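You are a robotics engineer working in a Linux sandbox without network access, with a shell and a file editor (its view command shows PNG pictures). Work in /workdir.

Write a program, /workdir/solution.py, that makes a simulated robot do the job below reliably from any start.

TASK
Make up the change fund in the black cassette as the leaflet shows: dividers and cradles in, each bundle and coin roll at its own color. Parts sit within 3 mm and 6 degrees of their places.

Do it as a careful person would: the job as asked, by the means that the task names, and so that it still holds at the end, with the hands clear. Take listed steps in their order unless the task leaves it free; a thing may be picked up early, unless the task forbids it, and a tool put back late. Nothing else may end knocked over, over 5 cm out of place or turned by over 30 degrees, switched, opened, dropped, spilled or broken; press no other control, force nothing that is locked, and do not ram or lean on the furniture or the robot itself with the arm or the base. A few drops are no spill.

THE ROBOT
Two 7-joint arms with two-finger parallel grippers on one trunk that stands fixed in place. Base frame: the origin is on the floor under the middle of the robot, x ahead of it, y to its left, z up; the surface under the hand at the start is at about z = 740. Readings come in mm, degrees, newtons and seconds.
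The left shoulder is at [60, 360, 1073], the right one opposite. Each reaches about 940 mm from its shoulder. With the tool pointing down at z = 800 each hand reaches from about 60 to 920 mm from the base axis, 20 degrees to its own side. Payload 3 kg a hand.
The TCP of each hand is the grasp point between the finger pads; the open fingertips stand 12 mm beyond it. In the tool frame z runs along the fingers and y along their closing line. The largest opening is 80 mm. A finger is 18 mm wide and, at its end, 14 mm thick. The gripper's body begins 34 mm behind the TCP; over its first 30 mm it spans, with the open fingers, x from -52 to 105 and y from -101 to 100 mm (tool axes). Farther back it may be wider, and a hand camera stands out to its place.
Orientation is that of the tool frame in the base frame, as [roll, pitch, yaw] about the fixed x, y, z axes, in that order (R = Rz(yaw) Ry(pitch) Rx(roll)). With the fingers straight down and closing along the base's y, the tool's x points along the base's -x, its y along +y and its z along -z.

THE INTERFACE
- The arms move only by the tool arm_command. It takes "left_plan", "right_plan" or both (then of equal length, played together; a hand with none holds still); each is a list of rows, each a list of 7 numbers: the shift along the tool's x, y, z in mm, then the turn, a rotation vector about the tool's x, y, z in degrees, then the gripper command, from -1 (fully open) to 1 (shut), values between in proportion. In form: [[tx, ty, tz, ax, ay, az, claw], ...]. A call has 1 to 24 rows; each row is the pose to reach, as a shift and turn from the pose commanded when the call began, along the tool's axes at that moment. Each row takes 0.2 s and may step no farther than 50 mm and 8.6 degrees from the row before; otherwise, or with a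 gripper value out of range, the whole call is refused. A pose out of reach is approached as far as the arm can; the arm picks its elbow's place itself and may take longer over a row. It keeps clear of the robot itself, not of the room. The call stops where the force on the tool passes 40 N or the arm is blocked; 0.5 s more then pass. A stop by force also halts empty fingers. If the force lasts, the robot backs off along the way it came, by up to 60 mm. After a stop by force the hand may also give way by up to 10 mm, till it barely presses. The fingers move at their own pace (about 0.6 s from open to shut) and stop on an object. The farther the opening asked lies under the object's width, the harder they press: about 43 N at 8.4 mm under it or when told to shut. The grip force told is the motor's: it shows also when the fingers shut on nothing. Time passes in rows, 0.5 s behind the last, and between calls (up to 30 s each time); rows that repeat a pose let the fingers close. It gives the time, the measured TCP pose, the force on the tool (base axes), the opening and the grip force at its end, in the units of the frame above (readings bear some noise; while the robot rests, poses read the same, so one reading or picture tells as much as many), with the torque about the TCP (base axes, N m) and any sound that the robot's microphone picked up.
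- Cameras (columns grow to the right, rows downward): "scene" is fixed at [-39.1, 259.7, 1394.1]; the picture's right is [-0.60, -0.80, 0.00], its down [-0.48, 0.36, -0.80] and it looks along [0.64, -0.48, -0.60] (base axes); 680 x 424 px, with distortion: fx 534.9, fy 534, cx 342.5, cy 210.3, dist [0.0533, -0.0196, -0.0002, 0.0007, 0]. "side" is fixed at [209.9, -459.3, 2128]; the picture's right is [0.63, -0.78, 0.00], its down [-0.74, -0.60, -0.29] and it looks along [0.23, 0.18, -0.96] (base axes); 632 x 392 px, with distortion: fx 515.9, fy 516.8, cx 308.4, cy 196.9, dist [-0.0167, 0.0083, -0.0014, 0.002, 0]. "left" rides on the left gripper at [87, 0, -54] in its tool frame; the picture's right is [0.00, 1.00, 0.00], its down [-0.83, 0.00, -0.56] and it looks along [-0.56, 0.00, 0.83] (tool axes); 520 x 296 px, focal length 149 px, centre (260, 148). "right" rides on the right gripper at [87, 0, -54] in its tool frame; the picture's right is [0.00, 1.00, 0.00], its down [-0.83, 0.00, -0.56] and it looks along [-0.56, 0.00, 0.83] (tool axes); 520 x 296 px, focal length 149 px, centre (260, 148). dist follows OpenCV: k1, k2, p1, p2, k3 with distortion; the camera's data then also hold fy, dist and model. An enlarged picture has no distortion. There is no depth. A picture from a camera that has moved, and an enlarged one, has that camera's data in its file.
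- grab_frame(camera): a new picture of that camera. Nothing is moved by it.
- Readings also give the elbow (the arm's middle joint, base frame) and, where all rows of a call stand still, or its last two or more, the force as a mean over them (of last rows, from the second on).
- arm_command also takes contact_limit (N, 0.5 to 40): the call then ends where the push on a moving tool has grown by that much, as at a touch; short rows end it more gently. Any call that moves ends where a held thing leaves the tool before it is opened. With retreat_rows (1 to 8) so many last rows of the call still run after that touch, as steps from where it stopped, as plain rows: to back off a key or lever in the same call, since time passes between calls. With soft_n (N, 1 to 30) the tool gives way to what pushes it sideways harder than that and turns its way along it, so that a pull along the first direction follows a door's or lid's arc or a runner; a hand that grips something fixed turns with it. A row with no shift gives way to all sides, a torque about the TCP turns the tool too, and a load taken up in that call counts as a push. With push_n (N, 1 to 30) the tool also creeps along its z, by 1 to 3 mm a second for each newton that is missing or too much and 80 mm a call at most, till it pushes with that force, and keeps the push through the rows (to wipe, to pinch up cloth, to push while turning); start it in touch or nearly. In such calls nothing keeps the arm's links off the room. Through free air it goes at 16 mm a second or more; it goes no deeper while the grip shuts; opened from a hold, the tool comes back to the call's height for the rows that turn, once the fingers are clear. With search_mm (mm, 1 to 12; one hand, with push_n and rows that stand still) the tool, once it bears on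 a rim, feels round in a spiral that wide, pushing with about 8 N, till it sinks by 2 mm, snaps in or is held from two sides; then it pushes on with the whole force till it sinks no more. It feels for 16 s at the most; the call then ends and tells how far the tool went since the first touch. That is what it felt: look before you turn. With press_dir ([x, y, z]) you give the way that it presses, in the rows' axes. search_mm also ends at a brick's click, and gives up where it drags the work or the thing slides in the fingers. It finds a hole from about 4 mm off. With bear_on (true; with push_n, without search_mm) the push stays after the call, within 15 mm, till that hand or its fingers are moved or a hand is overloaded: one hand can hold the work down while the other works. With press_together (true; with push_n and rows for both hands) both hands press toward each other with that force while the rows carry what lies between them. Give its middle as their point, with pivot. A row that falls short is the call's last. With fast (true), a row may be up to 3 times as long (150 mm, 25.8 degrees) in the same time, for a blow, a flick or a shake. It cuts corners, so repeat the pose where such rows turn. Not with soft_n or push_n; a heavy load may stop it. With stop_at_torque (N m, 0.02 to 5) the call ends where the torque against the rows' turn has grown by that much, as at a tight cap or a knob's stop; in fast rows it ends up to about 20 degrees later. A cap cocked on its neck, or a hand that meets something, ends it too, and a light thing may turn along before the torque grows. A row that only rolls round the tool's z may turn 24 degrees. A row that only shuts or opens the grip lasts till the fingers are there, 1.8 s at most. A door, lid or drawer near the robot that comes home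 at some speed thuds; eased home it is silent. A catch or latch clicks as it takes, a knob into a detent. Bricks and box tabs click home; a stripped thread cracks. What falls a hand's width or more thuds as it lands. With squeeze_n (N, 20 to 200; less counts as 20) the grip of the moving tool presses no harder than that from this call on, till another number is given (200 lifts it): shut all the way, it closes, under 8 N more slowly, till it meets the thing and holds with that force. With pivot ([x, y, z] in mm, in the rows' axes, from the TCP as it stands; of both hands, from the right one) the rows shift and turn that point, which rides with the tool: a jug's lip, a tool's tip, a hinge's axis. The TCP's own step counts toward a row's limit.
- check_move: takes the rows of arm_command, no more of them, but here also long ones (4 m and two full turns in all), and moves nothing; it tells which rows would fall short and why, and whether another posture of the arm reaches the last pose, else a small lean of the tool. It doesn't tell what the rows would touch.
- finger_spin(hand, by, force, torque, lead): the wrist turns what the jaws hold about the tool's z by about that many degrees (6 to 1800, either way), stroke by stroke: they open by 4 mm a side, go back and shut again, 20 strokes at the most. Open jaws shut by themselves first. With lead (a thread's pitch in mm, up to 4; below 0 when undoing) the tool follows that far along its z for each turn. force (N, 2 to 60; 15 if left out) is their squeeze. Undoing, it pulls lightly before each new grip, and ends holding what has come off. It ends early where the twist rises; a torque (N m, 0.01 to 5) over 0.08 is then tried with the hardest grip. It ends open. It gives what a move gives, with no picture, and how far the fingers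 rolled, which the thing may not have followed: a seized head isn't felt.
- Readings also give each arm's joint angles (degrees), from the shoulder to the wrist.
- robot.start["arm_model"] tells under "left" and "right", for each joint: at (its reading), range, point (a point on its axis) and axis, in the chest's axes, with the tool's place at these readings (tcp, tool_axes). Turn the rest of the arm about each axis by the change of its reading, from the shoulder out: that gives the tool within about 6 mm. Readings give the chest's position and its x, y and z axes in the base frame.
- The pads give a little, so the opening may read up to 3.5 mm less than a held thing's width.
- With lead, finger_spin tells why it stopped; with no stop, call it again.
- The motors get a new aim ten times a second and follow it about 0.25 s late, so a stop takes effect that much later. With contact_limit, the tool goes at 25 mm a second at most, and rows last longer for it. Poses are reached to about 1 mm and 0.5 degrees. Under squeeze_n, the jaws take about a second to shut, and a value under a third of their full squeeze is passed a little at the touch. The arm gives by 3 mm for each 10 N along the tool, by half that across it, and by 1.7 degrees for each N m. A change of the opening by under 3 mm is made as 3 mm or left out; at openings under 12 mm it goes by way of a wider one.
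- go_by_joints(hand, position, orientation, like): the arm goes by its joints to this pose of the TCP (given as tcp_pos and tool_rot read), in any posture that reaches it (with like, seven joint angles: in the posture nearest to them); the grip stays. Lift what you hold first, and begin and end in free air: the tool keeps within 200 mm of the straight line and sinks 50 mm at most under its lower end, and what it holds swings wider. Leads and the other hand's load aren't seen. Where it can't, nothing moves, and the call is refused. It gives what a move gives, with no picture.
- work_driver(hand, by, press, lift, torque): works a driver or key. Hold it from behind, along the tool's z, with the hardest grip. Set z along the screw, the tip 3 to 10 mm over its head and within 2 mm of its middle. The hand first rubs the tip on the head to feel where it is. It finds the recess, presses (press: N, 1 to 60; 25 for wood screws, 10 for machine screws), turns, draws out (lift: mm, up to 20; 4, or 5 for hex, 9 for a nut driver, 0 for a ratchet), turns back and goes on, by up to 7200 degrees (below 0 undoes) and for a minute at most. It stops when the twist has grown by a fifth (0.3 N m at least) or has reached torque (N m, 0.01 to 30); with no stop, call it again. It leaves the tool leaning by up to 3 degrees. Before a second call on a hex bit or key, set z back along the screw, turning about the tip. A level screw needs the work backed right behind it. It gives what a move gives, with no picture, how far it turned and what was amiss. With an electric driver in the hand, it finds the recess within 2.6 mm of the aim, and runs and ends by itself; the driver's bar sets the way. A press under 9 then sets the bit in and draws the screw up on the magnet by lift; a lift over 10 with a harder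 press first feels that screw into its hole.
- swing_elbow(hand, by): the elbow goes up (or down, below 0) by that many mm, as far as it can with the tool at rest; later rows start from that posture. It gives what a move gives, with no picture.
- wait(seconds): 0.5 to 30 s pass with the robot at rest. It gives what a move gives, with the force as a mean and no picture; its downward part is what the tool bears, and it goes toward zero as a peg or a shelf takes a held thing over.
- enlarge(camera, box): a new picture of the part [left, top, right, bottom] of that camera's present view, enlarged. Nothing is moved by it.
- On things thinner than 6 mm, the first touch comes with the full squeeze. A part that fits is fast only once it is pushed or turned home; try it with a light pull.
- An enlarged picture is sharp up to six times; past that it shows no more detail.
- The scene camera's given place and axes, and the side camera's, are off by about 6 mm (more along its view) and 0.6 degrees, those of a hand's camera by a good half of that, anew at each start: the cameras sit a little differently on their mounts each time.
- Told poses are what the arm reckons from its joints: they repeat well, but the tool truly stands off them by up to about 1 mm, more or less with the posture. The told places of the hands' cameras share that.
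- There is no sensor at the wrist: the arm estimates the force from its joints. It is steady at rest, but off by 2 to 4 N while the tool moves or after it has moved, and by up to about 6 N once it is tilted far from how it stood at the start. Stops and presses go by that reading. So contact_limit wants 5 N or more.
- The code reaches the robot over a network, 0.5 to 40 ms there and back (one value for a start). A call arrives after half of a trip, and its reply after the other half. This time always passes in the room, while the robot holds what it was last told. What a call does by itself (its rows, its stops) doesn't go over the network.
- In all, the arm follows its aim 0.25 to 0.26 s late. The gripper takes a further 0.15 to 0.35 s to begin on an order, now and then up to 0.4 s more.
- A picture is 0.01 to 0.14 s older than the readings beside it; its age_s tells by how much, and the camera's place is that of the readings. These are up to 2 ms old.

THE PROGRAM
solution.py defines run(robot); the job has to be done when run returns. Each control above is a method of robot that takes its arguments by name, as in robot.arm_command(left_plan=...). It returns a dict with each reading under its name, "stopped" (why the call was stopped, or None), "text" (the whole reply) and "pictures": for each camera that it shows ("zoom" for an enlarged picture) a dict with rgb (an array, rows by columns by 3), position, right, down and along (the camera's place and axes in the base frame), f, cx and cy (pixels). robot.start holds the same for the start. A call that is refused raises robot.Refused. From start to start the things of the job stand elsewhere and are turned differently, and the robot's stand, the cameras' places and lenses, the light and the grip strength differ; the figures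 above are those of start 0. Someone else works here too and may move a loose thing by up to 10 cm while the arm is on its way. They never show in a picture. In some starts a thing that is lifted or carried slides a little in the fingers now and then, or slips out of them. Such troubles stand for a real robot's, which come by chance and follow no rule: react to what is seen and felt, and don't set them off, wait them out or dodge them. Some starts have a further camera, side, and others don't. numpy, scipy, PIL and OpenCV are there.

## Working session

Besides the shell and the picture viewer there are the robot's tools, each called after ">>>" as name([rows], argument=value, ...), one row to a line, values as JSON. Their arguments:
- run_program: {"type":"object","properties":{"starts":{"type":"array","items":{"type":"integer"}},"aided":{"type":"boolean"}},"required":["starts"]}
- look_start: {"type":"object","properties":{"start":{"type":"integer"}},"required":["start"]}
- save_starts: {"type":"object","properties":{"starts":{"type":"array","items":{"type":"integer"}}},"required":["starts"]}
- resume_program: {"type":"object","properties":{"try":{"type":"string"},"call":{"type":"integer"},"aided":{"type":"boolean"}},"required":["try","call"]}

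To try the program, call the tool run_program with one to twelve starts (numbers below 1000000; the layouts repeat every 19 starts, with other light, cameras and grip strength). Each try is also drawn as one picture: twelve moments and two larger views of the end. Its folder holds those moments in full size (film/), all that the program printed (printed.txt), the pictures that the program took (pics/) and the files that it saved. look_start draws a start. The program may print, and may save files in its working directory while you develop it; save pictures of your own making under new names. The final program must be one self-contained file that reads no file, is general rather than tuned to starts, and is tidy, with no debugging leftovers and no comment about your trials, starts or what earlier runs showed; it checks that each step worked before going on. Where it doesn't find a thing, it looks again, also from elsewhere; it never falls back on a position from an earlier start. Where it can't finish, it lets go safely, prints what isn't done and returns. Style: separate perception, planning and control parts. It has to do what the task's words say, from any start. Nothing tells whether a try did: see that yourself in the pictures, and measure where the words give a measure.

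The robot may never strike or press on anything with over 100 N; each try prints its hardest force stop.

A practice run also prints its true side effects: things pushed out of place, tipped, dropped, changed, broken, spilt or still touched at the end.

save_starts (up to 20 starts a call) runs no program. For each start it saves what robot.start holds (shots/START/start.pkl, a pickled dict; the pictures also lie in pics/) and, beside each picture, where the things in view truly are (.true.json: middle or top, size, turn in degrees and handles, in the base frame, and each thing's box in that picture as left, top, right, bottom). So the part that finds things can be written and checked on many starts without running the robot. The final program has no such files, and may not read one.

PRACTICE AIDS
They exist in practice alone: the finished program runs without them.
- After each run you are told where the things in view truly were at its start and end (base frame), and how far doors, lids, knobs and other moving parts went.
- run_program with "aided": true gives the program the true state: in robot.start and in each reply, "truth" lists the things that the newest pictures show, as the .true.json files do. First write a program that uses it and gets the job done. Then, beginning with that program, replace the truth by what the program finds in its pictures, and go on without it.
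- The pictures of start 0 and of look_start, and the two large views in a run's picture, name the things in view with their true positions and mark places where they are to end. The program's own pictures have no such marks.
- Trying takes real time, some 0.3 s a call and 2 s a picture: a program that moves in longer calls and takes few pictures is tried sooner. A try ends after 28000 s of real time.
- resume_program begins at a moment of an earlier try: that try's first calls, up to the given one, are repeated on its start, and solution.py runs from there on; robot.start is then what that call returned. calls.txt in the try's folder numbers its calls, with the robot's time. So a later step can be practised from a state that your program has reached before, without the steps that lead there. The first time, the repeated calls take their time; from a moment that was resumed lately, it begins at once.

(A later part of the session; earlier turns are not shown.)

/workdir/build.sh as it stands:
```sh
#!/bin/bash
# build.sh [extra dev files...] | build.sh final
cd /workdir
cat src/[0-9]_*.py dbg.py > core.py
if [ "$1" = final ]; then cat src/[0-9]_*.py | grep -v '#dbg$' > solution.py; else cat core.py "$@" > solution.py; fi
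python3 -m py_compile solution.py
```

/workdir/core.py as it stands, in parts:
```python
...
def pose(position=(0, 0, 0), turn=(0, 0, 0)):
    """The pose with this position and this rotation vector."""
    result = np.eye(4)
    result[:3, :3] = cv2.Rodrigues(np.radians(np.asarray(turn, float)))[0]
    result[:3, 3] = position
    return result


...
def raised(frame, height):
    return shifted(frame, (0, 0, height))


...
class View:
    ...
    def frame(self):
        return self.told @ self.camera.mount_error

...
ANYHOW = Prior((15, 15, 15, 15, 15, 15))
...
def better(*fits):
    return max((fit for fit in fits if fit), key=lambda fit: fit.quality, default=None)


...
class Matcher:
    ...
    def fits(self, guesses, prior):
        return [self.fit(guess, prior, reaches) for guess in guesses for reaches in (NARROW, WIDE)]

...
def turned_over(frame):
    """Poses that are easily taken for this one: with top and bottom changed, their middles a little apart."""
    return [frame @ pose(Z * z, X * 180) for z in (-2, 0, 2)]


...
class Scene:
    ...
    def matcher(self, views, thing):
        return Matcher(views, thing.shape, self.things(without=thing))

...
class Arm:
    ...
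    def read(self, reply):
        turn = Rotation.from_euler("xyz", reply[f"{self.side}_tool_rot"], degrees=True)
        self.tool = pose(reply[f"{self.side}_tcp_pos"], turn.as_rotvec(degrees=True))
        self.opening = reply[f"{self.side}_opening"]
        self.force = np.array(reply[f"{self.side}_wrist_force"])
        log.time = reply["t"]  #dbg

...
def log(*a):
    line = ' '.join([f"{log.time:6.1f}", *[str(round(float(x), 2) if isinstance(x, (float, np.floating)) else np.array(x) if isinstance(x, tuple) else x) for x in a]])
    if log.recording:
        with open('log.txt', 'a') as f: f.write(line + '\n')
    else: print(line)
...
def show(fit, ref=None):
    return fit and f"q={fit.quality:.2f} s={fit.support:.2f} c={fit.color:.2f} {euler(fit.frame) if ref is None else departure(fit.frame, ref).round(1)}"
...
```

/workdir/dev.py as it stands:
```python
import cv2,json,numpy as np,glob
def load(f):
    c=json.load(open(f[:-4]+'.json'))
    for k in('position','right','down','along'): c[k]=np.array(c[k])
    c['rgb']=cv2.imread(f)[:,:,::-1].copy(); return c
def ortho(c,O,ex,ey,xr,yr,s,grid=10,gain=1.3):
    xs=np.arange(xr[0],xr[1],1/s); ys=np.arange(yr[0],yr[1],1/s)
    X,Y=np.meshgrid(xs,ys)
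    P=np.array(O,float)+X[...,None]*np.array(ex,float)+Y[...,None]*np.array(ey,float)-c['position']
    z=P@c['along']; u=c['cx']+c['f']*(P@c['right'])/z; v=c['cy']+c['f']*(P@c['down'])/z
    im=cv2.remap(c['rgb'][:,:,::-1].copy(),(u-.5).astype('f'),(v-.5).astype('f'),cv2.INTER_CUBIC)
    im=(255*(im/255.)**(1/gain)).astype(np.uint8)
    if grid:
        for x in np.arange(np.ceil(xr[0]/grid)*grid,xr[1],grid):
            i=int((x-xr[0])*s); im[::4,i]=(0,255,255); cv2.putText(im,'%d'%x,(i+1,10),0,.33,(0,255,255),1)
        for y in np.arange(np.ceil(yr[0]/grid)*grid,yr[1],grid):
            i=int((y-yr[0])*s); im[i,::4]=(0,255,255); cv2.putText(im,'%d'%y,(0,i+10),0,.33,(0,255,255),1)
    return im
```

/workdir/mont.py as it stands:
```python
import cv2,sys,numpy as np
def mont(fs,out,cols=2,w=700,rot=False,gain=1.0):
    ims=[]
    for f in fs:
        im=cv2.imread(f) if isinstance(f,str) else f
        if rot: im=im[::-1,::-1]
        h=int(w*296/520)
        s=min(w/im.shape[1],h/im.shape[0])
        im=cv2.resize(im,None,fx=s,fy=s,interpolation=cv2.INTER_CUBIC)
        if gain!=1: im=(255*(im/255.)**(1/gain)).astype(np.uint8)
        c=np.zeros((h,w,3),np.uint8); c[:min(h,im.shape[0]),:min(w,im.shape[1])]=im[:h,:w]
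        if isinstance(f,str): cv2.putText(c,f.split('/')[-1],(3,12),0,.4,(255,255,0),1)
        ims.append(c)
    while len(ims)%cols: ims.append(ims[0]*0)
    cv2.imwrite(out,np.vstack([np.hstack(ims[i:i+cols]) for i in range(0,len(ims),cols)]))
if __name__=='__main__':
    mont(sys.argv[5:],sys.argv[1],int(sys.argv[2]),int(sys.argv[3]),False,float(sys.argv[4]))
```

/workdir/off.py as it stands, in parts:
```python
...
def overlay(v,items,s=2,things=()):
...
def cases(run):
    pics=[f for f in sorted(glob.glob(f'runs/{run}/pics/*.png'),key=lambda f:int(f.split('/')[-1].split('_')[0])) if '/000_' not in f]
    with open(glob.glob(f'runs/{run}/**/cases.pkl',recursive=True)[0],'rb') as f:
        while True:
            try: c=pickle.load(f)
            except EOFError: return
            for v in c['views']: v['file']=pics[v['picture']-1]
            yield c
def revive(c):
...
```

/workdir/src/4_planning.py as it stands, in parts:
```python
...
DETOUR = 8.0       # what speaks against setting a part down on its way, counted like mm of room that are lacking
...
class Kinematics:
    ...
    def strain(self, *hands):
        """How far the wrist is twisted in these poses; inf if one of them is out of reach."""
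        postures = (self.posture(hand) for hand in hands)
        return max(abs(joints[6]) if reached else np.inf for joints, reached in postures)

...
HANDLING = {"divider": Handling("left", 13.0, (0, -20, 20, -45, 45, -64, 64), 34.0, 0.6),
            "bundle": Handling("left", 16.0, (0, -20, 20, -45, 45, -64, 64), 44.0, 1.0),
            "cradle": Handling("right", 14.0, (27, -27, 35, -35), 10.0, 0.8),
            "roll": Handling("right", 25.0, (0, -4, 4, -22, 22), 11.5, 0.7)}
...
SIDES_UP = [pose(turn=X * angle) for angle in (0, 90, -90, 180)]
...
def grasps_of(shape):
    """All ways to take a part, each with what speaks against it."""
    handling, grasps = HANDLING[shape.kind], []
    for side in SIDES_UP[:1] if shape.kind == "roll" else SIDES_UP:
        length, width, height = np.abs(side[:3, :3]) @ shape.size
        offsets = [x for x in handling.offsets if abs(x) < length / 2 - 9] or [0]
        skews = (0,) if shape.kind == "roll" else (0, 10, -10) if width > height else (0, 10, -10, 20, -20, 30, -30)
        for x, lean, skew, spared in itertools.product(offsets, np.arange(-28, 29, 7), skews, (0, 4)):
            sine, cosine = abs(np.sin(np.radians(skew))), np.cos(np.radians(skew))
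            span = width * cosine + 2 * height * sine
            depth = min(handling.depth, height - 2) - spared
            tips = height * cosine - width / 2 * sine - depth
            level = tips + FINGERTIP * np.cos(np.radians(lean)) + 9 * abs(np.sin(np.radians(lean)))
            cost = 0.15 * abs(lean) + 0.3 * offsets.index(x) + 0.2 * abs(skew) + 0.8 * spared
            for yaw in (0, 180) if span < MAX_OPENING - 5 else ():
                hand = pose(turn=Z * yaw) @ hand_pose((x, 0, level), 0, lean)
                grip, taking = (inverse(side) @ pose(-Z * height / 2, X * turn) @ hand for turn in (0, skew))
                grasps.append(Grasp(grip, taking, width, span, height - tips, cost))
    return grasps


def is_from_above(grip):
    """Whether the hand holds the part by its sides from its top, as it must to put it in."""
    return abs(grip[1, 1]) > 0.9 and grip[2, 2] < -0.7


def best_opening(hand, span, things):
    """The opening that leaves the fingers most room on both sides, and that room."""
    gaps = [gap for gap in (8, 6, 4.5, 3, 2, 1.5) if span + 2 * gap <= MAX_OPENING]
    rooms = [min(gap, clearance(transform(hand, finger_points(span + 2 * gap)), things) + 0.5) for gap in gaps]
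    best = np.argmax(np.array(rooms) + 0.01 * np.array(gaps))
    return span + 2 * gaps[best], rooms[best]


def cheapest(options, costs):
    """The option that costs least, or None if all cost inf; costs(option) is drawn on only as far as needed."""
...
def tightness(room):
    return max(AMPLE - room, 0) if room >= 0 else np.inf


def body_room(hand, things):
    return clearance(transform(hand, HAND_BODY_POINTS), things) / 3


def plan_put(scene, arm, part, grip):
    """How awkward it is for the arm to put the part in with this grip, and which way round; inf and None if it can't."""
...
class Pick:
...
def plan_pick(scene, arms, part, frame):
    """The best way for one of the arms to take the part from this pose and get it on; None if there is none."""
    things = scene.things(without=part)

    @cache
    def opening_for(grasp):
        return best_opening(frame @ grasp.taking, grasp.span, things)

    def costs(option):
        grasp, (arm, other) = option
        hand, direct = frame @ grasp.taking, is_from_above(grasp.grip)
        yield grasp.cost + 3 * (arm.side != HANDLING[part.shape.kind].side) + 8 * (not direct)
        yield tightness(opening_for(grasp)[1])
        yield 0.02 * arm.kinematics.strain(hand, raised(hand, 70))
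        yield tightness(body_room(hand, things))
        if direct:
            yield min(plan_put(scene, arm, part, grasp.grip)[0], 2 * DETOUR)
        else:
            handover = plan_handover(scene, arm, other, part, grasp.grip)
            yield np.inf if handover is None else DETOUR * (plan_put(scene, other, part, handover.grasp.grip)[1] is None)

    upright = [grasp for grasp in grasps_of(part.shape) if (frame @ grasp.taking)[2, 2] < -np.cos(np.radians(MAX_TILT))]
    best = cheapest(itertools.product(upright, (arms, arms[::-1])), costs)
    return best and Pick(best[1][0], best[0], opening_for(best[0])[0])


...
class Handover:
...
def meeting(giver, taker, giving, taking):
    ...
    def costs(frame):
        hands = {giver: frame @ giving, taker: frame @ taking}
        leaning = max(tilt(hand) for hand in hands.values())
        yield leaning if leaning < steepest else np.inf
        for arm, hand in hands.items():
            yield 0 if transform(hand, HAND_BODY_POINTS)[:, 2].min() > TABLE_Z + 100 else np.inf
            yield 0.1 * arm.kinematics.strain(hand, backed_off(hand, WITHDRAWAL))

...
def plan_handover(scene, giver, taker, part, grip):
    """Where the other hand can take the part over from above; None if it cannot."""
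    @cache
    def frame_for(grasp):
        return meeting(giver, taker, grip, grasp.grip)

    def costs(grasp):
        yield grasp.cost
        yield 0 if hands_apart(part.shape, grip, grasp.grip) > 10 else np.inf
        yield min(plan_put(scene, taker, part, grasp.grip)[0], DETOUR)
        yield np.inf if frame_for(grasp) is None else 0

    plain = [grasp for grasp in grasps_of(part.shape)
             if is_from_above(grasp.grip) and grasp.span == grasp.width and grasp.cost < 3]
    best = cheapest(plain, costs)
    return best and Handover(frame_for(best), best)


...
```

```bash
cd /workdir && python3 - <<'E'
p='src/4_planning.py'; s=open(p).read()
s=s.replace('''        return max(abs(joints[6]) if reached else np.inf for joints, reached in postures)''','''        return max(abs(joints[6]) + max(abs(joints[4]) - 80, 0) + 3 * max(25 - joints[5], 0) if reached else np.inf
                   for joints, reached in postures)''')
s=s.replace('''        offsets = [x for x in handling.offsets if abs(x) < length / 2 - 9] or [0]
''','''        offsets = [x for x in handling.offsets if abs(x) < length / 2 - 9] or [0]
        if side is not SIDES_UP[0]:
            offsets.reverse()  # an end first, which leaves the other hand room to take over
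''')
a=s.index('    def costs(option):\n        grasp, (arm, other)'); b=s.index('    upright = [grasp')
s=s[:a]+'''    @cache
    def detour_for(arm):
        plain = (grasp for grasp in grasps_of(part.shape) if is_plain(grasp))
        return DETOUR * all(plan_put(scene, arm, part, grasp.grip)[1] is None for grasp in plain)

    def costs(option):
        grasp, (arm, other) = option
        hand, direct = frame @ grasp.taking, is_from_above(grasp.grip)
        yield grasp.cost + 3 * (arm.side != HANDLING[part.shape.kind].side)
        if not direct:
            camera_away = arm.sign * grasp.grip[:3, 0] @ np.cross(Z, grasp.grip[:3, 2]) > 0  # as the hands will meet
            yield 8 + 4 * camera_away + detour_for(other)
        yield tightness(opening_for(grasp)[1])
        yield 0.02 * arm.kinematics.strain(hand, raised(hand, 70))
        yield tightness(body_room(hand, things))
        if direct:
            yield min(plan_put(scene, arm, part, grasp.grip)[0], 2 * DETOUR)
        elif plan_handover(scene, arm, other, part, grasp.grip) is None:
            yield np.inf

'''+s[b:]
s=s.replace('''def best_opening(''','''def is_plain(grasp):
    return is_from_above(grasp.grip) and grasp.span == grasp.width and grasp.cost < 2.5


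def best_opening(''')
a=s.index('    plain = [grasp for grasp in grasps_of(part.shape)\n'); b=s.index('    return best and Handover')
s=s[:a]+"    best = cheapest(filter(is_plain, grasps_of(part.shape)), costs)\n"+s[b:]
s=s.replace('''        plain = (grasp for grasp in grasps_of(part.shape) if is_plain(grasp))
''','''        plain = filter(is_plain, grasps_of(part.shape))
''')
s=s.replace('''        yield np.inf if frame_for(grasp) is None else 0
''','''        yield np.inf if frame_for(grasp) is None else 0.01 * taker.kinematics.strain(frame_for(grasp) @ grasp.grip)
''')
s=s.replace("        yield leaning if leaning < steepest else np.inf\n","        yield leaning + 10 * (1 - abs(frame[0, 0])) if leaning < steepest else np.inf\n") if False else s
open(p,'w').write(s)
E
./build.sh && python3 t3.py 2>&1 | tail -17
```

```text
0.015919208526611328
divider [550. 200. 767.   0.   0.  10.] 0.4 ('left', array([ 0.,  0., 21.]), array([ 0.,  0., -1.]), 0.0, 28.0, 0.0)
divider [550. 200. 746.  90.   0.  10.] 0.3 ('left', array([64.,  8.,  0.]), array([ 0., -1., -0.]), 0.0, 60.0, 0.0)
     [480.   0. 930.  45.   0.   0.] [-20.   0.  21.] [ 0.  0. -1.] [ 30.39  15.46   0.   124.82  73.84  39.43 -29.79] [ 35.49   3.93   0.   139.15  80.49  35.69 -33.07]
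divider [550. 200. 746. -90.   0. -30.] 0.5 ('left', array([64., -8., -0.]), array([-0.,  1., -0.]), 0.3, 60.0, 0.0)
     [480.     0.   930.   -43.18 -17.97 174.8 ] [ 0.    0.   22.01] [ 0.12 -0.   -0.99] [ 31.85   3.42   0.   138.31  68.45  53.37 -16.66] [ 27.27  11.86   0.   128.33  64.82  56.53  -9.36]
red bundle [550.  200.  745.4  90.    0.   50. ] 0.6 ('left', array([64. ,  8.6,  0. ]), array([ 0., -1., -0.]), 0.0, 78.0, 0.0)
     [480.   0. 930.  45.   0.   0.] [-20.   0.  29.] [ 0.  0. -1.] [ 30.35  15.38   0.   124.87  73.78  39.46 -29.75] [ 34.8    2.71   0.   139.83  79.31  36.2  -32.3 ]
divider [550. 200. 762.  40.   0.  10.] 0.1 ('left', array([ 0.  ,  0.  , 19.29]), array([ 0.,  0., -1.]), 2.0, 43.09873267083636, 29.999999999999993)
red cradle [ 550. -400.  760.   90.    0.   10.] 5.1 ('right', array([35., 18.,  0.]), array([-0., -1., -0.]), 0.0, 42.0, 0.0)
     [480.   0. 930.  45.   0. 180.] [-35.   0.  11.] [-0.  0. -1.] [ 37.05   2.69   0.   141.06  82.49  34.67 -33.99] [ 32.11  11.7    0.   129.83  76.32  38.06 -31.26]
red cradle [ 450. -300.  753.  180.    0.   10.] 1.1 ('left', array([-35.,   0., -11.]), array([ 0., -0.,  1.]), 0.0, 56.0, 0.0)
     [480.   0. 930.  90.  90.   0.] [27.  0. 11.] [ 0.  0. -1.] [ 20.35  16.02   0.   137.98 108.41  81.24  24.58] [ 19.87  25.83   0.   134.8  108.87  83.52  18.29]
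red cradle [ 650. -560.  753. -180.    0.   70.] 2.6 ('right', array([ 35.,   0., -11.]), array([-0., -0.,  1.]), 0.0, 56.0, 0.0)
     [480.   0. 930. -90. -90.   0.] [-27.   0.  11.] [-0.  0. -1.] [ 20.3   15.98   0.   138.03 108.42  81.25  24.57] [ 19.92  25.86   0.   134.75 108.86  83.51  18.31]
red cradle [ 450. -300.  785.  -10.   90.    0.] 1.1 ('left', array([-43.,   0.,   0.]), array([1., 0., 0.]), 0.0, 56.0, 0.0)
     [480.     0.   930.   -20.75  43.08 -79.51] [35.  0. 11.] [ 0.  0. -1.] [  35.23    1.32    0.    140.65   89.01   30.65 -101.78] [ 24.68  20.02   0.   119.7   50.41  66.38  63.76]
```

>>> run_program(starts=[0,3,8,15])

```text
start 0: the program ran to its end; ended at 1240 s after 713 calls; force stops 1, the hardest at 46 N; side effects: none; picture: runs/013_start0/film.png
truly, at the start (base frame, mm): bill divider middle [545.0, -38.0, 767.0], turned -1.0 degrees; bill divider middle [546.0, 0.0, 767.0], turned -1.0 degrees; bill divider middle [547.0, 38.0, 767.0], turned -1.0 degrees; one dollar bundle middle [548.0, 114.0, 778.0], turned -1.0 degrees; five dollar bundle middle [549.0, 190.0, 778.0], turned -1.0 degrees; ten dollar bundle middle [547.0, 76.0, 778.0], turned -1.0 degrees; twenty dollar bundle middle [549.0, 152.0, 778.0], turned -1.0 degrees; red coin cradle middle [618.0, -580.0, 753.0], turned -143.0 degrees; penny roll middle [721.0, -491.0, 755.0], turned -86.0 degrees; blue coin cradle middle [609.0, -454.0, 753.0], turned -108.0 degrees; nickel roll middle [728.0, -594.0, 756.0], turned -86.0 degrees; green coin cradle middle [455.0, -642.0, 753.0], turned 141.0 degrees; dime roll middle [717.0, -440.0, 754.0], turned -86.0 degrees; orange coin cradle middle [398.0, -407.0, 753.0], turned -88.0 degrees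; quarter roll middle [724.0, -542.0, 757.0], turned -86.0 degrees; bill rack middle [547.0, 76.0, 750.0], turned -1.0 degrees
truly, at the end (base frame, mm): bill divider middle [626.0, -155.0, 770.0], turned 0.0 degrees; bill divider middle [625.0, -126.0, 770.0], turned 0.0 degrees; bill divider middle [460.0, -168.0, 746.0], turned 61.0 degrees; one dollar bundle middle [626.0, -113.0, 781.0], turned 0.0 degrees; five dollar bundle middle [624.0, -139.0, 781.0], turned 0.0 degrees; ten dollar bundle middle [625.0, -169.0, 781.0], turned 0.0 degrees; twenty dollar bundle middle [626.0, -198.0, 781.0], turned 0.0 degrees; red coin cradle middle [577.0, -257.0, 765.0], turned -90.0 degrees; penny roll middle [578.0, -256.0, 776.0], turned -90.0 degrees; blue coin cradle middle [577.0, -324.0, 765.0], turned -90.0 degrees; nickel roll middle [578.0, -325.0, 777.0], turned -90.0 degrees; green coin cradle middle [674.0, -256.0, 765.0], turned 90.0 degrees; dime roll middle [674.0, -255.0, 775.0], turned -90.0 degrees; orange coin cradle middle [673.0, -325.0, 765.0], turned 90.0 degrees; quarter roll middle [674.0, -325.0, 778.0], turned -90.0 degrees; coin roll rest middle [722.0, -515.0, 744.0], turned -86.0 degrees
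The divider: it is not where it was seen.
The divider: it did not go in.
The divider: it slipped out of the fingers.
The divider: it is not where it was seen.
The divider: it is not where it was seen.
The divider: it is not where it was seen.
The divider: it is not where it was seen.
The divider: it is not where it was seen.
The divider: it is not where it was seen.
The divider: it is not where it was seen.
The orange cradle: it is not where it was seen.
The orange cradle: it does not seem to sit right.
The orange cradle: it cannot be put in as it is held.
The orange roll: it does not seem to sit right.
The orange roll: there is no room to take it.
The green roll: it does not seem to sit right.
The green roll: there is no room to take it.
The blue roll: it does not seem to sit right.
The blue roll: there is no room to take it.
The red roll: it does not seem to sit right.
The red roll: the right arm was stopped on its way.
The red roll: there is no room to take it.
The yellow bundle: it did not go in.
Not done: the divider.
Not done: the orange roll.
Not done: the green roll.
Not done: the blue roll.
Not done: the red roll.

start 3: the program ran to its end; ended at 1318 s after 764 calls; force stops 2, the hardest at 72 N; side effects: none; picture: runs/013_start3/film.png
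truly, at the start (base frame, mm): bill divider middle [683.0, 107.0, 767.0], turned 26.0 degrees; bill divider middle [666.0, 141.0, 767.0], turned 26.0 degrees; bill divider middle [649.0, 175.0, 767.0], turned 26.0 degrees; one dollar bundle middle [615.0, 243.0, 778.0], turned 26.0 degrees; five dollar bundle middle [582.0, 311.0, 778.0], turned 26.0 degrees; ten dollar bundle middle [632.0, 209.0, 778.0], turned 26.0 degrees; twenty dollar bundle middle [599.0, 277.0, 778.0], turned 26.0 degrees; red coin cradle middle [592.0, -392.0, 753.0], turned -83.0 degrees; penny roll middle [705.0, -374.0, 755.0], turned -83.0 degrees; blue coin cradle middle [427.0, -190.0, 753.0], turned 91.0 degrees; nickel roll middle [717.0, -477.0, 756.0], turned -83.0 degrees; green coin cradle middle [502.0, -567.0, 753.0], turned -34.0 degrees; dime roll middle [699.0, -323.0, 754.0], turned -83.0 degrees; orange coin cradle middle [421.0, -423.0, 753.0], turned 6.0 degrees; quarter roll middle [711.0, -425.0, 757.0], turned -83.0 degrees; change fund cassette middle [625.0, -130.0, 761.0], turned -90.0 degrees
truly, at the end (base frame, mm): bill divider middle [625.0, -26.0, 770.0], turned -180.0 degrees; bill divider middle [626.0, -55.0, 770.0], turned 0.0 degrees; bill divider middle [440.0, -41.0, 782.0], turned 60.0 degrees; one dollar bundle middle [626.0, -11.0, 781.0], turned 0.0 degrees; five dollar bundle middle [625.0, -40.0, 781.0], turned 0.0 degrees; ten dollar bundle middle [624.0, -68.0, 781.0], turned 0.0 degrees; twenty dollar bundle middle [625.0, -97.0, 781.0], turned 0.0 degrees; red coin cradle middle [577.0, -157.0, 765.0], turned -90.0 degrees; penny roll middle [578.0, -157.0, 776.0], turned -90.0 degrees; blue coin cradle middle [577.0, -225.0, 765.0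], turned 90.0 degrees; nickel roll middle [578.0, -225.0, 777.0], turned -90.0 degrees; green coin cradle middle [674.0, -157.0, 765.0], turned -90.0 degrees; dime roll middle [699.0, -322.0, 754.0], turned -83.0 degrees; orange coin cradle middle [674.0, -224.0, 765.0], turned 90.0 degrees; quarter roll middle [675.0, -224.0, 778.0], turned -90.0 degrees; coin roll rest middle [708.0, -401.0, 744.0], turned -83.0 degrees
The divider: the left arm was stopped as it rose.
The divider: the left arm was stopped on its way.
The divider: it does not seem to sit right.
The divider: the fingers missed it.
The divider: it is not where it was seen.
The divider: the fingers missed it.
The divider: it is not where it was seen.
The divider: it is not where it was seen.
The divider: it is not where it was seen.
The divider: it did not go in.
The divider: the right arm was stopped on its way.
The divider: it did not go in.
The divider: it is not where it was seen.
The divider: it is not where it was seen.
The divider: it is not where it was seen.
The divider: it is not where it was seen.
The divider: it is not where it was seen.
The orange roll: it does not seem to sit right.
The orange roll: there is no room to take it.
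The green roll: there is no room to take it.
The red roll: it does not seem to sit right.
The red roll: it is not where it was seen.
The red roll: there is no room to take it.
The blue bundle: it is not where it was seen.
The red bundle: it is not where it was seen.
Not done: the divider.
Not done: the orange roll.
Not done: the green roll.
Not done: the red roll.

start 8: the program ran to its end; ended at 701 s after 444 calls; force stops 0; side effects: none; picture: runs/013_start8/film.png
truly, at the start (base frame, mm): bill divider middle [611.0, -3.0, 767.0], turned 4.0 degrees; bill divider middle [609.0, 35.0, 767.0], turned 4.0 degrees; bill divider middle [606.0, 73.0, 767.0], turned 4.0 degrees; one dollar bundle middle [601.0, 149.0, 778.0], turned 4.0 degrees; five dollar bundle middle [596.0, 225.0, 778.0], turned 4.0 degrees; ten dollar bundle middle [604.0, 111.0, 778.0], turned 4.0 degrees; twenty dollar bundle middle [599.0, 187.0, 778.0], turned 4.0 degrees; red coin cradle middle [591.0, -565.0, 753.0], turned 126.0 degrees; penny roll middle [818.0, -471.0, 755.0], turned -84.0 degrees; blue coin cradle middle [535.0, -294.0, 753.0], turned -62.0 degrees; nickel roll middle [829.0, -574.0, 756.0], turned -84.0 degrees; green coin cradle middle [625.0, -683.0, 753.0], turned -148.0 degrees; dime roll middle [813.0, -420.0, 754.0], turned -84.0 degrees; orange coin cradle middle [668.0, -411.0, 753.0], turned -163.0 degrees; quarter roll middle [824.0, -522.0, 757.0], turned -84.0 degrees; bill rack middle [604.0, 111.0, 750.0], turned 4.0 degrees
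truly, at the end (base frame, mm): bill divider middle [726.0, -105.0, 770.0], turned 0.0 degrees; bill divider middle [726.0, -76.0, 770.0], turned 0.0 degrees; bill divider middle [725.0, -134.0, 770.0], turned 0.0 degrees; one dollar bundle middle [724.0, -61.0, 781.0], turned 0.0 degrees; five dollar bundle middle [725.0, -91.0, 781.0], turned 0.0 degrees; ten dollar bundle middle [723.0, -119.0, 781.0], turned 0.0 degrees; twenty dollar bundle middle [722.0, -148.0, 781.0], turned 0.0 degrees; red coin cradle middle [591.0, -565.0, 753.0], turned 126.0 degrees; penny roll middle [679.0, -206.0, 762.0], turned -90.0 degrees; blue coin cradle middle [677.0, -275.0, 765.0], turned -90.0 degrees; nickel roll middle [678.0, -275.0, 777.0], turned -90.0 degrees; green coin cradle middle [774.0, -206.0, 765.0], turned -90.0 degrees; dime roll middle [775.0, -207.0, 775.0], turned -90.0 degrees; orange coin cradle middle [774.0, -275.0, 765.0], turned -90.0 degrees; quarter roll middle [774.0, -274.0, 778.0], turned -90.0 degrees
The divider: it is not where it was seen.
The divider: it cannot be put in as it is held.
The red cradle: there is no room to take it.
The orange roll: it does not seem to sit right.
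The orange roll: there is no room to take it.
The green roll: it cannot be put in as it is held.
The green roll: it does not seem to sit right.
The green roll: there is no room to take it.
The red roll: it does not seem to sit right.
The red roll: there is no room to take it.
The purple bundle: the left arm was stopped as it rose.
Not done: the red cradle.
Not done: the orange roll.
Not done: the green roll.
Not done: the red roll.

start 15: the program ran to its end; ended at 1121 s after 700 calls; force stops 0; side effects: none; picture: runs/013_start15/film.png
truly, at the start (base frame, mm): bill divider middle [744.0, 9.0, 767.0], turned 18.0 degrees; bill divider middle [732.0, 45.0, 767.0], turned 18.0 degrees; bill divider middle [720.0, 81.0, 767.0], turned 18.0 degrees; one dollar bundle middle [697.0, 153.0, 778.0], turned 18.0 degrees; five dollar bundle middle [674.0, 226.0, 778.0], turned 18.0 degrees; ten dollar bundle middle [709.0, 117.0, 778.0], turned 18.0 degrees; twenty dollar bundle middle [685.0, 190.0, 778.0], turned 18.0 degrees; red coin cradle middle [750.0, -567.0, 753.0], turned -90.0 degrees; penny roll middle [874.0, -469.0, 755.0], turned -80.0 degrees; blue coin cradle middle [601.0, -395.0, 753.0], turned 132.0 degrees; nickel roll middle [892.0, -571.0, 756.0], turned -80.0 degrees; green coin cradle middle [689.0, -662.0, 753.0], turned -66.0 degrees; dime roll middle [866.0, -418.0, 754.0], turned -80.0 degrees; orange coin cradle middle [729.0, -432.0, 753.0], turned -84.0 degrees; quarter roll middle [883.0, -519.0, 757.0], turned -80.0 degrees; bill rack middle [709.0, 117.0, 750.0], turned 18.0 degrees
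truly, at the end (base frame, mm): bill divider middle [775.0, -125.0, 770.0], turned 0.0 degrees; bill divider middle [775.0, -184.0, 770.0], turned 0.0 degrees; bill divider middle [776.0, -155.0, 770.0], turned 0.0 degrees; one dollar bundle middle [776.0, -111.0, 781.0], turned 0.0 degrees; five dollar bundle middle [776.0, -140.0, 781.0], turned 0.0 degrees; ten dollar bundle middle [776.0, -168.0, 781.0], turned 0.0 degrees; twenty dollar bundle middle [776.0, -198.0, 781.0], turned 0.0 degrees; red coin cradle middle [727.0, -256.0, 765.0], turned -90.0 degrees; penny roll middle [728.0, -256.0, 776.0], turned -90.0 degrees; blue coin cradle middle [727.0, -325.0, 765.0], turned 90.0 degrees; nickel roll middle [893.0, -569.0, 756.0], turned -80.0 degrees; green coin cradle middle [824.0, -256.0, 765.0], turned -90.0 degrees; dime roll middle [825.0, -256.0, 775.0], turned -90.0 degrees; orange coin cradle middle [824.0, -324.0, 765.0], turned -90.0 degrees; quarter roll middle [824.0, -324.0, 778.0], turned -90.0 degrees
The orange roll: it cannot be put in as it is held.
The orange roll: it does not seem to sit right.
The orange roll: there is no room to take it.
The green roll: it does not seem to sit right.
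The green roll: there is no room to take it.
The blue roll: the fingers missed it.
The blue roll: the fingers missed it.
The blue roll: the fingers missed it.
The blue roll: the fingers missed it.
The blue roll: the fingers missed it.
The blue roll: the fingers missed it.
The blue roll: the fingers missed it.
The blue roll: the fingers missed it.
The blue roll: the fingers missed it.
The blue roll: the fingers missed it.
The red roll: it does not seem to sit right.
The red roll: there is no room to take it.
The blue bundle: it cannot be put in as it is held.
The purple bundle: it does not seem to sit right.
Not done: the orange roll.
Not done: the green roll.
Not done: the blue roll.
Not done: the red roll.
```

```bash
cd /workdir && ls runs/013_start0; grep -v -E "settle|opening [0-9.]+ [0-9.]+ \[" $(find runs/013_start0 -name log.txt) | cut -c1-170 | sed -n 1,130p
```

```text
calls.txt
cases.pkl
film
film.png
log.txt
pics
printed.txt
solution.py
   4.0   locate cassette q=0.94 s=0.94 c=1.00 [ 625.9 -232.3  740.2   -0.4    0.1   -0.1]
   7.8   locate cassette q=0.92 s=0.92 c=1.00 [ 626.5 -231.3  739.    -0.4   -0.2   -0.1]
  12.4   locate cassette q=0.86 s=0.86 c=0.81 [ 624.4 -231.6  738.7   -0.3    0.4   -0. ]
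  17.3   locate cassette q=0.78 s=0.87 c=0.70 [ 625.8 -231.6  738.3   -0.3   -0.     0.1]
  21.6   locate cassette q=0.85 s=0.85 c=0.96 [ 626.5 -230.4  738.8   -0.2   -0.3    0. ]
  21.6 calibrated [ 624.73 -229.45  739.71    0.05    0.09   -0.06] [ 0.29  0.18 -2.01  0.17  0.29  0.24]
  21.6 leaflet q=0.42 s=0.42 c=1.00 [ 861.5 -304.3  740.    -0.2   32.2    4.7]
  27.1 survey blue bundle q=0.91 s=0.91 c=1.00 [547.7 114.8 777.7   0.3  -0.5  -1.1]
  27.1 survey red bundle q=0.86 s=0.86 c=0.98 [548.9 191.2 777.2   0.3   0.3  -0.8]
  27.1 survey yellow bundle q=1.00 s=1.00 c=1.00 [546.5  77.5 778.5   2.1   0.   -1.2]
  27.1 survey purple bundle q=0.86 s=0.86 c=1.00 [548.3 153.1 777.5   0.4   0.1  -0.9]
  27.1 survey divider q=0.74 s=0.74 c=0.93 [544.9 -37.6 767.1   0.    0.   -1. ]
  27.1 survey divider q=0.68 s=0.68 c=1.00 [544.9   0.8 767.   -0.2  -0.3  -0.8]
  27.1 survey divider q=0.68 s=0.68 c=0.90 [555.6  37.7 766.6  -0.7   0.1  -4.5]
  41.5   locate cassette q=0.93 s=0.93 c=1.00 [ 619.7 -231.2  742.4   -0.1    0.4   -0.2]
  46.1   locate cassette q=0.94 s=0.94 c=0.95 [ 624.  -232.   742.    -0.3    0.2   -0.2]
  50.7   locate cassette q=0.90 s=0.90 c=0.90 [ 623.1 -230.5  743.1   -0.2    0.7   -0.1]
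  55.2   locate cassette q=0.89 s=0.89 c=0.90 [ 620.9 -229.9  742.2    0.1    0.7   -0.2]
  55.2 calibrated [ 623.77 -228.64  739.08    0.16    0.23   -0.18] [ 1.07 -1.53  4.02 -0.46  0.24  0.17]
  55.2 leaflet q=0.46 s=0.46 c=1.00 [ 849.7 -195.3  740.1   -0.    32.3    4.7]
  60.6 survey orange cradle q=0.74 s=0.74 c=0.92 [ 397.1 -412.2  753.1    0.    -0.1    2.6]
  60.6 survey green cradle q=0.94 s=0.94 c=1.00 [ 453.9 -639.1  752.9   -0.2   -0.3   51.3]
  60.6 survey blue cradle q=0.90 s=0.90 c=1.00 [ 608.1 -452.3  754.2    0.5   -0.6  -18.4]
  60.6 survey red cradle q=0.97 s=0.97 c=1.00 [ 616.9 -577.8  753.4    0.8    0.3  -52.8]
  60.6 survey orange roll q=0.90 s=0.90 c=1.00 [ 722.2 -541.2  752.4   -0.     0.1    3. ]
  60.6 survey blue roll q=0.88 s=0.88 c=0.97 [ 725.6 -591.1  755.8   -0.    -0.     5.5]
  60.6 survey red roll q=1.00 s=1.00 c=1.00 [ 719.5 -489.4  754.8   -0.    -0.     3.6]
  60.6 survey green roll q=0.88 s=0.88 c=0.89 [ 720.9 -437.5  749.    -0.     0.2    3.6]
  60.6 == divider
  60.6  pick left [ 0.  0. 21.] [ 0.  0. -1.] cost 0.0 opening 24.0
  73.5   track divider q=0.93 s=0.93 c=1.00 [ 0.3  0.3  0.3 -0.1 -0.   0. ]
  82.2   in hand q=0.97 s=0.97 c=1.00 [ 624.9 -153.7  834.8    0.3    0.4   -0.1] [-0.28  0.4  -0.24  0.18  0.19 -0.05]
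  82.2   cassette q=0.89 s=0.89 c=0.98 [ 0.9 -0.8  0.8 -0.1 -0.1  0.1]
  88.1     stop: stopped in row 16 (left hand): the force on the tool changed by as much as was asked; the commanded pose now lies on the row's line, as far along as t mi
  88.1   sunk [ 0.57 -0.12  3.76  0.   -0.22  0.14]
  91.3   in hand q=0.95 s=0.95 c=0.90 [ 624.1 -154.7  832.     0.4    0.4   -0.1] [ 0.37 -0.07  2.63  0.02  0.25  0.02]
  91.3   cassette q=0.91 s=0.91 c=0.95 [-0.  -0.2 -0.  -0.  -0.   0. ]
  99.0     stop: stopped in row 16 (left hand): the force on the tool changed by as much as was asked; the commanded pose now lies on the row's line, as far along as t mi
  99.0   sunk [ 0.59 -0.32  1.28  0.06  0.06 -0.06]
 102.7   cassette q=0.98 s=0.98 c=0.95 [-0.   0.2  0.1 -0.   0.  -0. ]
 102.7   track divider q=0.91 s=0.91 c=1.00 [ 0.2  0.4 -0.7  0.1 -0.1 -0. ]
 102.7  result divider [0.92 0.17]
 102.7 == divider
 102.7  pick left [ 0.  0. 21.] [ 0.  0. -1.] cost 0.0 opening 24.0
 106.9   track divider q=0.86 s=0.86 c=1.00 [ 1.3 -0.6  0.1 -0.1 -0.  -0.1]
 116.0   in hand q=0.97 s=0.97 c=1.00 [ 624.5 -125.3  834.7    0.2    0.8   -0.1] [ 0.   -0.08 -0.06 -0.16  0.62  0.11]
 116.0   cassette q=0.94 s=0.94 c=1.00 [ 0.2 -0.1  0.   0.  -0.   0. ]
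 121.1   sunk [ 0.64 -0.08  0.25 -0.36  0.23 -0.05]
 124.9   cassette q=0.93 s=0.93 c=0.95 [-0.1 -0.1  0.1 -0.   0.  -0. ]
 124.9   track divider q=0.95 s=0.95 c=1.00 [-0.3 -0.   0.3 -0.3 -0.3  0. ]
 124.9  result divider [0.64 0.68]
 124.9 == divider
 124.9  pick left [ 0.    0.   19.29] [ 0.  0. -1.] cost 2.0 opening 33.1
 129.3   track divider q=0.48 s=0.48 c=1.00 [-7.2  0.5 -0.5  0.4  0.   0.9]
 129.3 SETBACK it is not where it was seen
 142.4   track blue bundle q=0.85 s=0.85 c=1.00 [ 0.2 -0.5  1.2 -0.2  0.5  0.1]
 142.4   track yellow bundle q=0.81 s=0.81 c=0.99 [ 0.6 -1.3  0.3 -2.1  0.   0.1]
 142.4   track purple bundle q=0.88 s=0.88 c=1.00 [ 0.1 -0.7  1.2  0.   0.1 -0.1]
 142.4   explored divider q=0.83 s=0.83 c=0.89 [546.4  38.5 765.8 179.7   0.1 179. ]
 142.4  pick left [ 64.     0.   -19.29] [ 0. -0.  1.] cost 2.0 opening 33.1
 159.0   track divider q=0.92 s=0.92 c=1.00 [ 1.1 -0.6  0.5  0.1 -0.2 -0.1]
 165.9   in hand q=0.42 s=0.42 c=1.00 [545.8  33.2 859.7 169.6  -0.4 179.2] [-0.72  0.87 -0.16  0.02 -0.8  -0.11]
 165.9   slid q=0.52 s=0.52 c=1.00 [525.8  35.7 849.  169.6  -1.3 179.6] [-20.49   0.95   9.55   0.03  -1.74  -0.37]
 165.9  handover [480.     0.   930.    67.19 -61.58  27.43] [ 0.  0. 21.] [-0.  0. -1.]
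 177.1   in hand q=0.44 s=0.44 c=1.00 [478.   -4.5 930.5  83.3 -59.1 -17.3] [ 1.24  0.38  0.13  0.   -3.89 -0.53]
 177.1   slid q=0.58 s=0.58 c=1.00 [477.5 -15.8 936.1  68.2 -57.4   0.2] [ -1.18   0.6    0.92   0.03 -13.24   0.11]
 212.1   in hand q=0.64 s=0.64 c=1.00 [ 626.  -183.3  828.3   -0.1    0.6  179.4] [-1.31  0.08  1.04 -0.01 -0.94  0.28]
 212.1   slid q=0.67 s=0.67 c=1.00 [ 626.  -183.4  828.2   -0.1    0.6  179.3] [-1.33 -0.03  1.1  -0.02 -0.95  0.37]
 212.1   cassette q=0.96 s=0.96 c=0.97 [-1.   0.9 -1.   0.1  0.1 -0.1]
 217.6     stop: stopped in row 16 (right hand): the force on the tool changed by as much as was asked; the commanded pose now lies on the row's line, as far along as  mi
 217.6   sunk [ 0.12 -0.17  4.17 -0.06 -0.23  0.01]
 220.8   in hand q=0.65 s=0.65 c=1.00 [ 624.2 -182.5  828.    -0.3   -0.7  180. ] [-0.48  0.2   0.63  0.02  0.18  0.2 ]
 220.8   slid q=0.69 s=0.69 c=1.00 [ 620.6 -182.5  831.6   -0.3    1.   179.9] [ 3.85  0.18 -2.81  0.01 -1.51  0.28]
 220.8   cassette q=0.95 s=0.95 c=0.97 [ 0.3 -0.1  0.   0.  -0.  -0. ]
 228.7     stop: stopped in row 7 (right hand): the force on the tool changed by as much as was asked; the commanded pose now lies on the row's line, as far along as t mi
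 228.7   sunk [-4.27 -0.11 23.42 -0.31  0.17  0.12]
 231.7   in hand q=0.53 s=0.53 c=0.90 [ 623.1 -183.1  829.4   -0.1    1.1 -180. ] [ 1.66 -0.64 -0.57 -0.04 -1.35  0.26]
 231.7   slid q=0.53 s=0.53 c=0.90 [ 623.1 -183.1  829.4   -0.1    1.1 -180. ] [ 1.66 -0.64 -0.57 -0.04 -1.35  0.26]
 231.7   cassette q=0.96 s=0.96 c=1.00 [-0.2 -0.   0.  -0.   0.  -0. ]
 238.7     stop: stopped in row 10 (right hand): the force on the tool changed by as much as was asked; the commanded pose now lies on the row's line, as far along as  mi
 238.7   sunk [ 0.8   0.01 22.3  -0.1  -0.34 -0.19]
 241.7   in hand q=0.64 s=0.64 c=1.00 [ 622.6 -182.5  830.8   -0.2   -1.4 -179.8] [ 0.89  0.01 -2.35 -0.01  0.92  0.27]
 241.7   slid q=0.64 s=0.64 c=1.00 [ 622.6 -182.5  830.8   -0.2   -1.4 -179.8] [ 0.89  0.01 -2.35 -0.01  0.92  0.27]
 241.7   cassette q=0.97 s=0.97 c=0.97 [ 0. -0. -0. -0.  0.  0.]
 246.1     stop: stopped in row 8 (right hand): the force on the tool changed by as much as was asked; the commanded pose now lies on the row's line, as far along as t mi
 246.1   sunk [-0.26 -0.13 24.21  0.01  0.18 -0.18]
 249.1   in hand q=0.71 s=0.71 c=1.00 [ 623.4 -183.9  831.5   -0.1   -0.3  179.6] [ 0.42 -0.78 -2.82 -0.02 -0.12  0.35]
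 249.1   slid q=0.71 s=0.71 c=1.00 [ 623.4 -183.9  831.5   -0.1   -0.3  179.6] [ 0.42 -0.78 -2.82 -0.02 -0.12  0.35]
 249.1   cassette q=0.96 s=0.96 c=1.00 [-0.1  0.2 -0.1  0.  -0.   0. ]
 253.2     stop: stopped in row 7 (right hand): the force on the tool changed by as much as was asked; the commanded pose now lies on the row's line, as far along as t mi
 253.2   sunk [ 0.4   0.35 27.63  0.12 -0.43  0.21]
 253.2 SETBACK it did not go in
 253.2  set down [ 430.   -150.    775.53]
 260.4     stop: stopped in row 8 (right hand): the force on the tool changed by as much as was asked; the commanded pose now lies on the row's line, as far along as t mi
 274.4   explored divider q=0.85 s=0.85 c=1.00 [ 428.9 -149.2  762.3 -179.7    0.1   60. ]
 274.4  pick left [ 64.   0. -21.] [ 0. -0.  1.] cost 0.0 opening 28.0
 289.2   track divider q=0.56 s=0.56 c=1.00 [ 2.   1.8 -0.6  0.2 -0.1  0.2]
 295.0     stop: stopped in row 6 (left hand): the held thing left the tool; the commanded pose is now the measured one miss [ 0.35  0.76 21.54 -0.05 -0.01 -0.16] F [-0.3
 295.0 DROP divider [ 430.13 -147.03  834.88]
 295.0 SETBACK it slipped out of the fingers
 313.1   explored divider q=0.87 s=0.87 c=1.00 [ 426.7 -149.4  762.2  179.7    0.2 -120. ]
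 313.1  pick left [ 64.   0. -21.] [ 0. -0.  1.] cost 0.0 opening 28.0
 328.1   track divider q=0.50 s=0.50 c=1.00 [ 1.3 -0.9 -0.3 -0.5  0.3  0.2]
 328.1 SETBACK it is not where it was seen
 345.5   explored divider q=0.86 s=0.86 c=1.00 [ 426.8 -149.4  762.2  179.7    0.1 -120. ]
 345.5  pick left [ 64.   0. -21.] [ 0. -0.  1.] cost 0.0 opening 28.0
 360.9   track divider q=0.50 s=0.50 c=1.00 [ 1.6 -0.1 -0.5 -0.7  0.4  0.1]
 360.9 SETBACK it is not where it was seen
 378.3   explored divider q=0.86 s=0.86 c=1.00 [ 426.6 -149.4  762.4  179.7    0.1 -120. ]
 378.3  pick left [ 64.   0. -21.] [ 0. -0.  1.] cost 0.0 opening 28.0
 393.3   track divider q=0.48 s=0.48 c=1.00 [ 1.5 -0.7 -0.2 -0.4  0.2  0.1]
 393.3 SETBACK it is not where it was seen
 410.8   explored divider q=0.86 s=0.86 c=1.00 [ 426.8 -149.3  762.   179.7   -0.  -120. ]
 410.8  pick left [ 64.   0. -21.] [ 0. -0.  1.] cost 0.0 opening 28.0
 425.7   track divider q=0.49 s=0.49 c=1.00 [ 1.3 -0.4 -0.2 -0.7  0.4  0.2]
 425.7 SETBACK it is not where it was seen
 443.4   explored divider q=0.87 s=0.87 c=1.00 [ 426.6 -149.4  762.4 -179.6   -0.1   60. ]
 443.4  pick left [ 64.   0. -21.] [ 0. -0.  1.] cost 0.0 opening 28.0
 457.8   track divider q=0.49 s=0.49 c=1.00 [ 5.1  6.8 -1.  -0.9  0.5  0.2]
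 457.8 SETBACK it is not where it was seen
 474.8   explored divider q=0.86 s=0.86 c=1.00 [ 426.7 -149.3  762.6  179.6   -0.1 -120. ]
 474.8  pick left [ 64.   0. -21.] [ 0. -0.  1.] cost 0.0 opening 28.0
 490.5   track divider q=0.46 s=0.46 c=1.00 [ 1.4 -0.5 -0.3 -0.4  0.3  0.1]
 490.5 SETBACK it is not where it was seen
 508.0   explored divider q=0.88 s=0.88 c=1.00 [ 426.7 -149.3  762.4  179.7    0.1 -119.9]
 508.0  pick left [ 64.   0. -21.] [ 0. -0.  1.] cost 0.0 opening 28.0
 523.6   track divider q=0.46 s=0.46 c=1.00 [ 0.8 -1.6 -0.3  0.1 -0.   0.1]
 523.6 SETBACK it is not where it was seen
 523.6 == orange cradle
 523.6  pick right [27.  0. 11.] [ 0.  0. -1.] cost 0.0 opening 56.0
```

```bash
cd /workdir && cat > lg.sh <<'E'
#!/bin/bash
# lg.sh run t0 t1 [extra exclude]
grep -v -E "settle|opening [0-9.]+ [0-9.]+ \[|  cassette q|locate cassette${4:+|$4}" runs/$1/log.txt | awk -v a=${2:-0} -v b=${3:-99999} '$1>=a && $1<=b' | sed -e 's/the force on the tool changed by as much.*/contact/' -e 's/stopped in row/row/' -e 's/  */ /g' -e 's/\[ /[/g' | cut -c1-${W:-170}
E
chmod +x lg.sh; ./lg.sh 013_start0 523 800 'track (blue|red|yellow|purple) bundle' | head -70
```

```text
 523.6 track divider q=0.46 s=0.46 c=1.00 [0.8 -1.6 -0.3 0.1 -0. 0.1]
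 523.6 SETBACK it is not where it was seen
 523.6 == orange cradle
 523.6 pick right [27. 0. 11.] [0. 0. -1.] cost 0.0 opening 56.0
 532.6 track orange cradle q=0.53 s=0.56 c=0.76 [0.2 -0.7 -0.8 -0.1 -0.3 -1.2]
 532.6 SETBACK it is not where it was seen
 545.3 explored orange cradle q=0.87 s=0.87 c=1.00 [396.5 -406.1 755.3 179.1 -0.2 -178.5]
 545.3 pick left [35. 0. -8.14] [-0.12 -0. 0.99] cost 3.35 opening 57.42
 563.0 track orange cradle q=0.93 s=0.93 c=1.00 [0.9 -0.9 0.3 -0.1 0.1 0. ]
 569.5 in hand q=0.75 s=0.75 c=0.90 [398.2 -404.2 782.2 -170.9 0.7 -179.3] [0.14 -0.59 -1.42 -0.02 0.87 0.73]
 569.5 slid q=0.77 s=0.77 c=1.00 [398.3 -405.1 769.8 -170.9 0.8 -179.2] [-1.23 -1.65 10.96 -0.04 0.97 0.67]
 569.5 handover [480. 0. 930. 46.9 -78.36 53.79] [-27. 0. 11.] [-0. 0. -1.]
 577.5 in hand q=0.74 s=0.74 c=0.91 [479.6 1.9 930.4 -28.1 -85.5 92.9] [0.72 -1.68 -2.13 -0. -0.95 -0.15]
 577.5 slid q=0.76 s=0.76 c=0.92 [484.8 7.8 929.9 -34.8 -85.8 99.6] [1.46 0.4 -9.31 0. -0.43 0.14]
 612.0 in hand q=0.32 s=0.32 c=1.00 [671.7 -324.5 804.2 -0.2 0. 179.4] [0.2 -0.44 0.04 -0.06 -0.32 0.36]
 612.0 slid q=0.40 s=0.40 c=1.00 [668.2 -323.5 816.1 -0.2 -32. 179.6] [2.09 0.62 3.87 -0.11 31.72 0.28]
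 615.5 sunk [0.53 -1.32 0.6 -0.34 0.03 -0.16]
 619.3 track orange cradle q=0.37 s=0.37 c=1.00 [-0.6 0.5 -2.6 0.5 -1.5 0.4]
 619.3 SETBACK it does not seem to sit right
 631.5 explored orange cradle q=0.87 s=0.87 c=0.99 [672.2 -323.9 765.3 -179.6 0.2 -0.2]
 631.5 pick right [35. 0. -11.] [-0. -0. 1.] cost 0.0 opening 56.0
 643.2 track orange cradle q=0.92 s=0.92 c=1.00 [-0.9 -1. 0.3 -0.3 1.6 0.2]
 650.2 in hand q=0.90 s=0.92 c=0.78 [671.8 -325.3 806.3 -179.8 1.7 -0.2] [0.41 0.05 -0.69 -0. 0.1 -0.03]
 650.2 handover [480. 0. 930. -69.33 -69.28 -69.23] [-27. 0. 11.] [-0. 0. -1.]
 665.0 in hand q=0.81 s=0.81 c=0.83 [481.1 -0.4 931.5 7.5 -89.4 -97.5] [0.64 0.5 -0.2 -0. 0.55 -0.12]
 689.9 SETBACK it cannot be put in as it is held
 689.9 set down [430. -120. 762.15]
 698.4 stop: row 1 (left hand): the force on the tool passed its limit at 46 N (the readings are from after the stop); the commanded pose is now the mea miss [-6.39 -5.1 
 699.5 stop: row 3 (left hand): contact
 717.8 explored orange cradle q=0.88 s=0.88 c=1.00 [412.5 -128.6 758.8 -5. -5.9 15.7]
 717.8 pick right [27. 0. 11.] [0. 0. -1.] cost 0.0 opening 56.0
 726.6 track orange cradle q=0.87 s=0.87 c=1.00 [0.8 0. -0.1 -0.8 -0.4 -0. ]
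 736.2 in hand q=0.92 s=0.92 c=1.00 [672.5 -323.1 804.2 0.1 0.5 -0.3] [0.26 0.41 -0.08 0. 0.36 0.07]
 739.8 stop: row 7 (right hand): contact
 739.8 sunk [0.62 0.58 0.05 0.03 0.04 0.15]
 743.4 track orange cradle q=0.85 s=0.85 c=1.00 [-0.7 -1. -0.6 0.2 -0.3 -0.1]
 743.4 result orange cradle [0.46 0.37]
 743.4 == green cradle
 743.4 pick right [27. 0. 11.] [0. 0. -1.] cost 0.0 opening 56.0
 748.1 track green cradle q=0.88 s=0.88 c=1.00 [0.8 -1.3 -0.3 -0.1 0.7 -0.1]
 759.1 in hand q=0.93 s=0.93 c=1.00 [672.8 -256.1 804.9 0.3 0.1 0.7] [0.14 -0.12 -0.08 0.01 -0.18 -0.62]
 762.2 sunk [-0.03 0.13 -0.25 0.04 -0.02 -0.03]
 766.0 track green cradle q=0.85 s=0.85 c=0.93 [0.4 0.4 -0.6 -0.1 -0.4 0. ]
 766.0 result green cradle [0.61 0.5 ]
 766.0 == blue cradle
 766.0 pick right [27. 0. 11.] [0. 0. -1.] cost 0.0 opening 56.0
 769.9 track blue cradle q=0.82 s=0.82 c=1.00 [1. -0.2 -1.6 0. 0.7 0.4]
 778.7 in hand q=0.93 s=0.93 c=1.00 [575.8 -323.3 809.5 0.4 0.4 0.1] [-0.27 0.31 0.35 0.03 0.27 -0.44]
 781.8 sunk [0.7 -0.12 -0.17 -0.07 -0.01 -0.05]
 785.9 track blue cradle q=0.84 s=0.84 c=1.00 [-0.1 0.1 0. 0.3 -0.2 -0. ]
 785.9 result blue cradle [0.48 0.41]
 785.9 == red cradle
 785.9 pick right [27. 0. 11.] [0. 0. -1.] cost 0.0 opening 56.0
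 790.4 track red cradle q=0.83 s=0.83 c=1.00 [1.6 -1.1 -1. -0.4 0.5 -0.4]
```

```bash
cd /workdir && cat > t3.py <<'E'
from off import *
c=[c for c in cases('013_start0') if c['tag']=='review'][0]
V,sc,p=revive(c); m=sc.matcher(V,p)
g=pose((547,38,767),-Z*1)
a=better(*m.fits([g],ANYHOW)); b=better(*m.fits(turned_over(a.frame),ANYHOW)); print(show(a),show(b))
ims=[]
for f in (a,b):
    for v in V: ims.append(overlay(v,[(p.shape,f.frame)],2,m.things))
mont(ims,'v/a.png',3,660); print(V[0].rgb.shape,V[0].focal)
E
python3 t3.py
```

```text
q=0.82 s=0.82 c=0.87 [546.4  38.5 767.9   0.2  -0.   -1. ] q=0.83 s=0.83 c=0.89 [ 546.4   38.5  765.8 -179.7   -0.1   -1. ]
(296, 520, 3) 252.6
```

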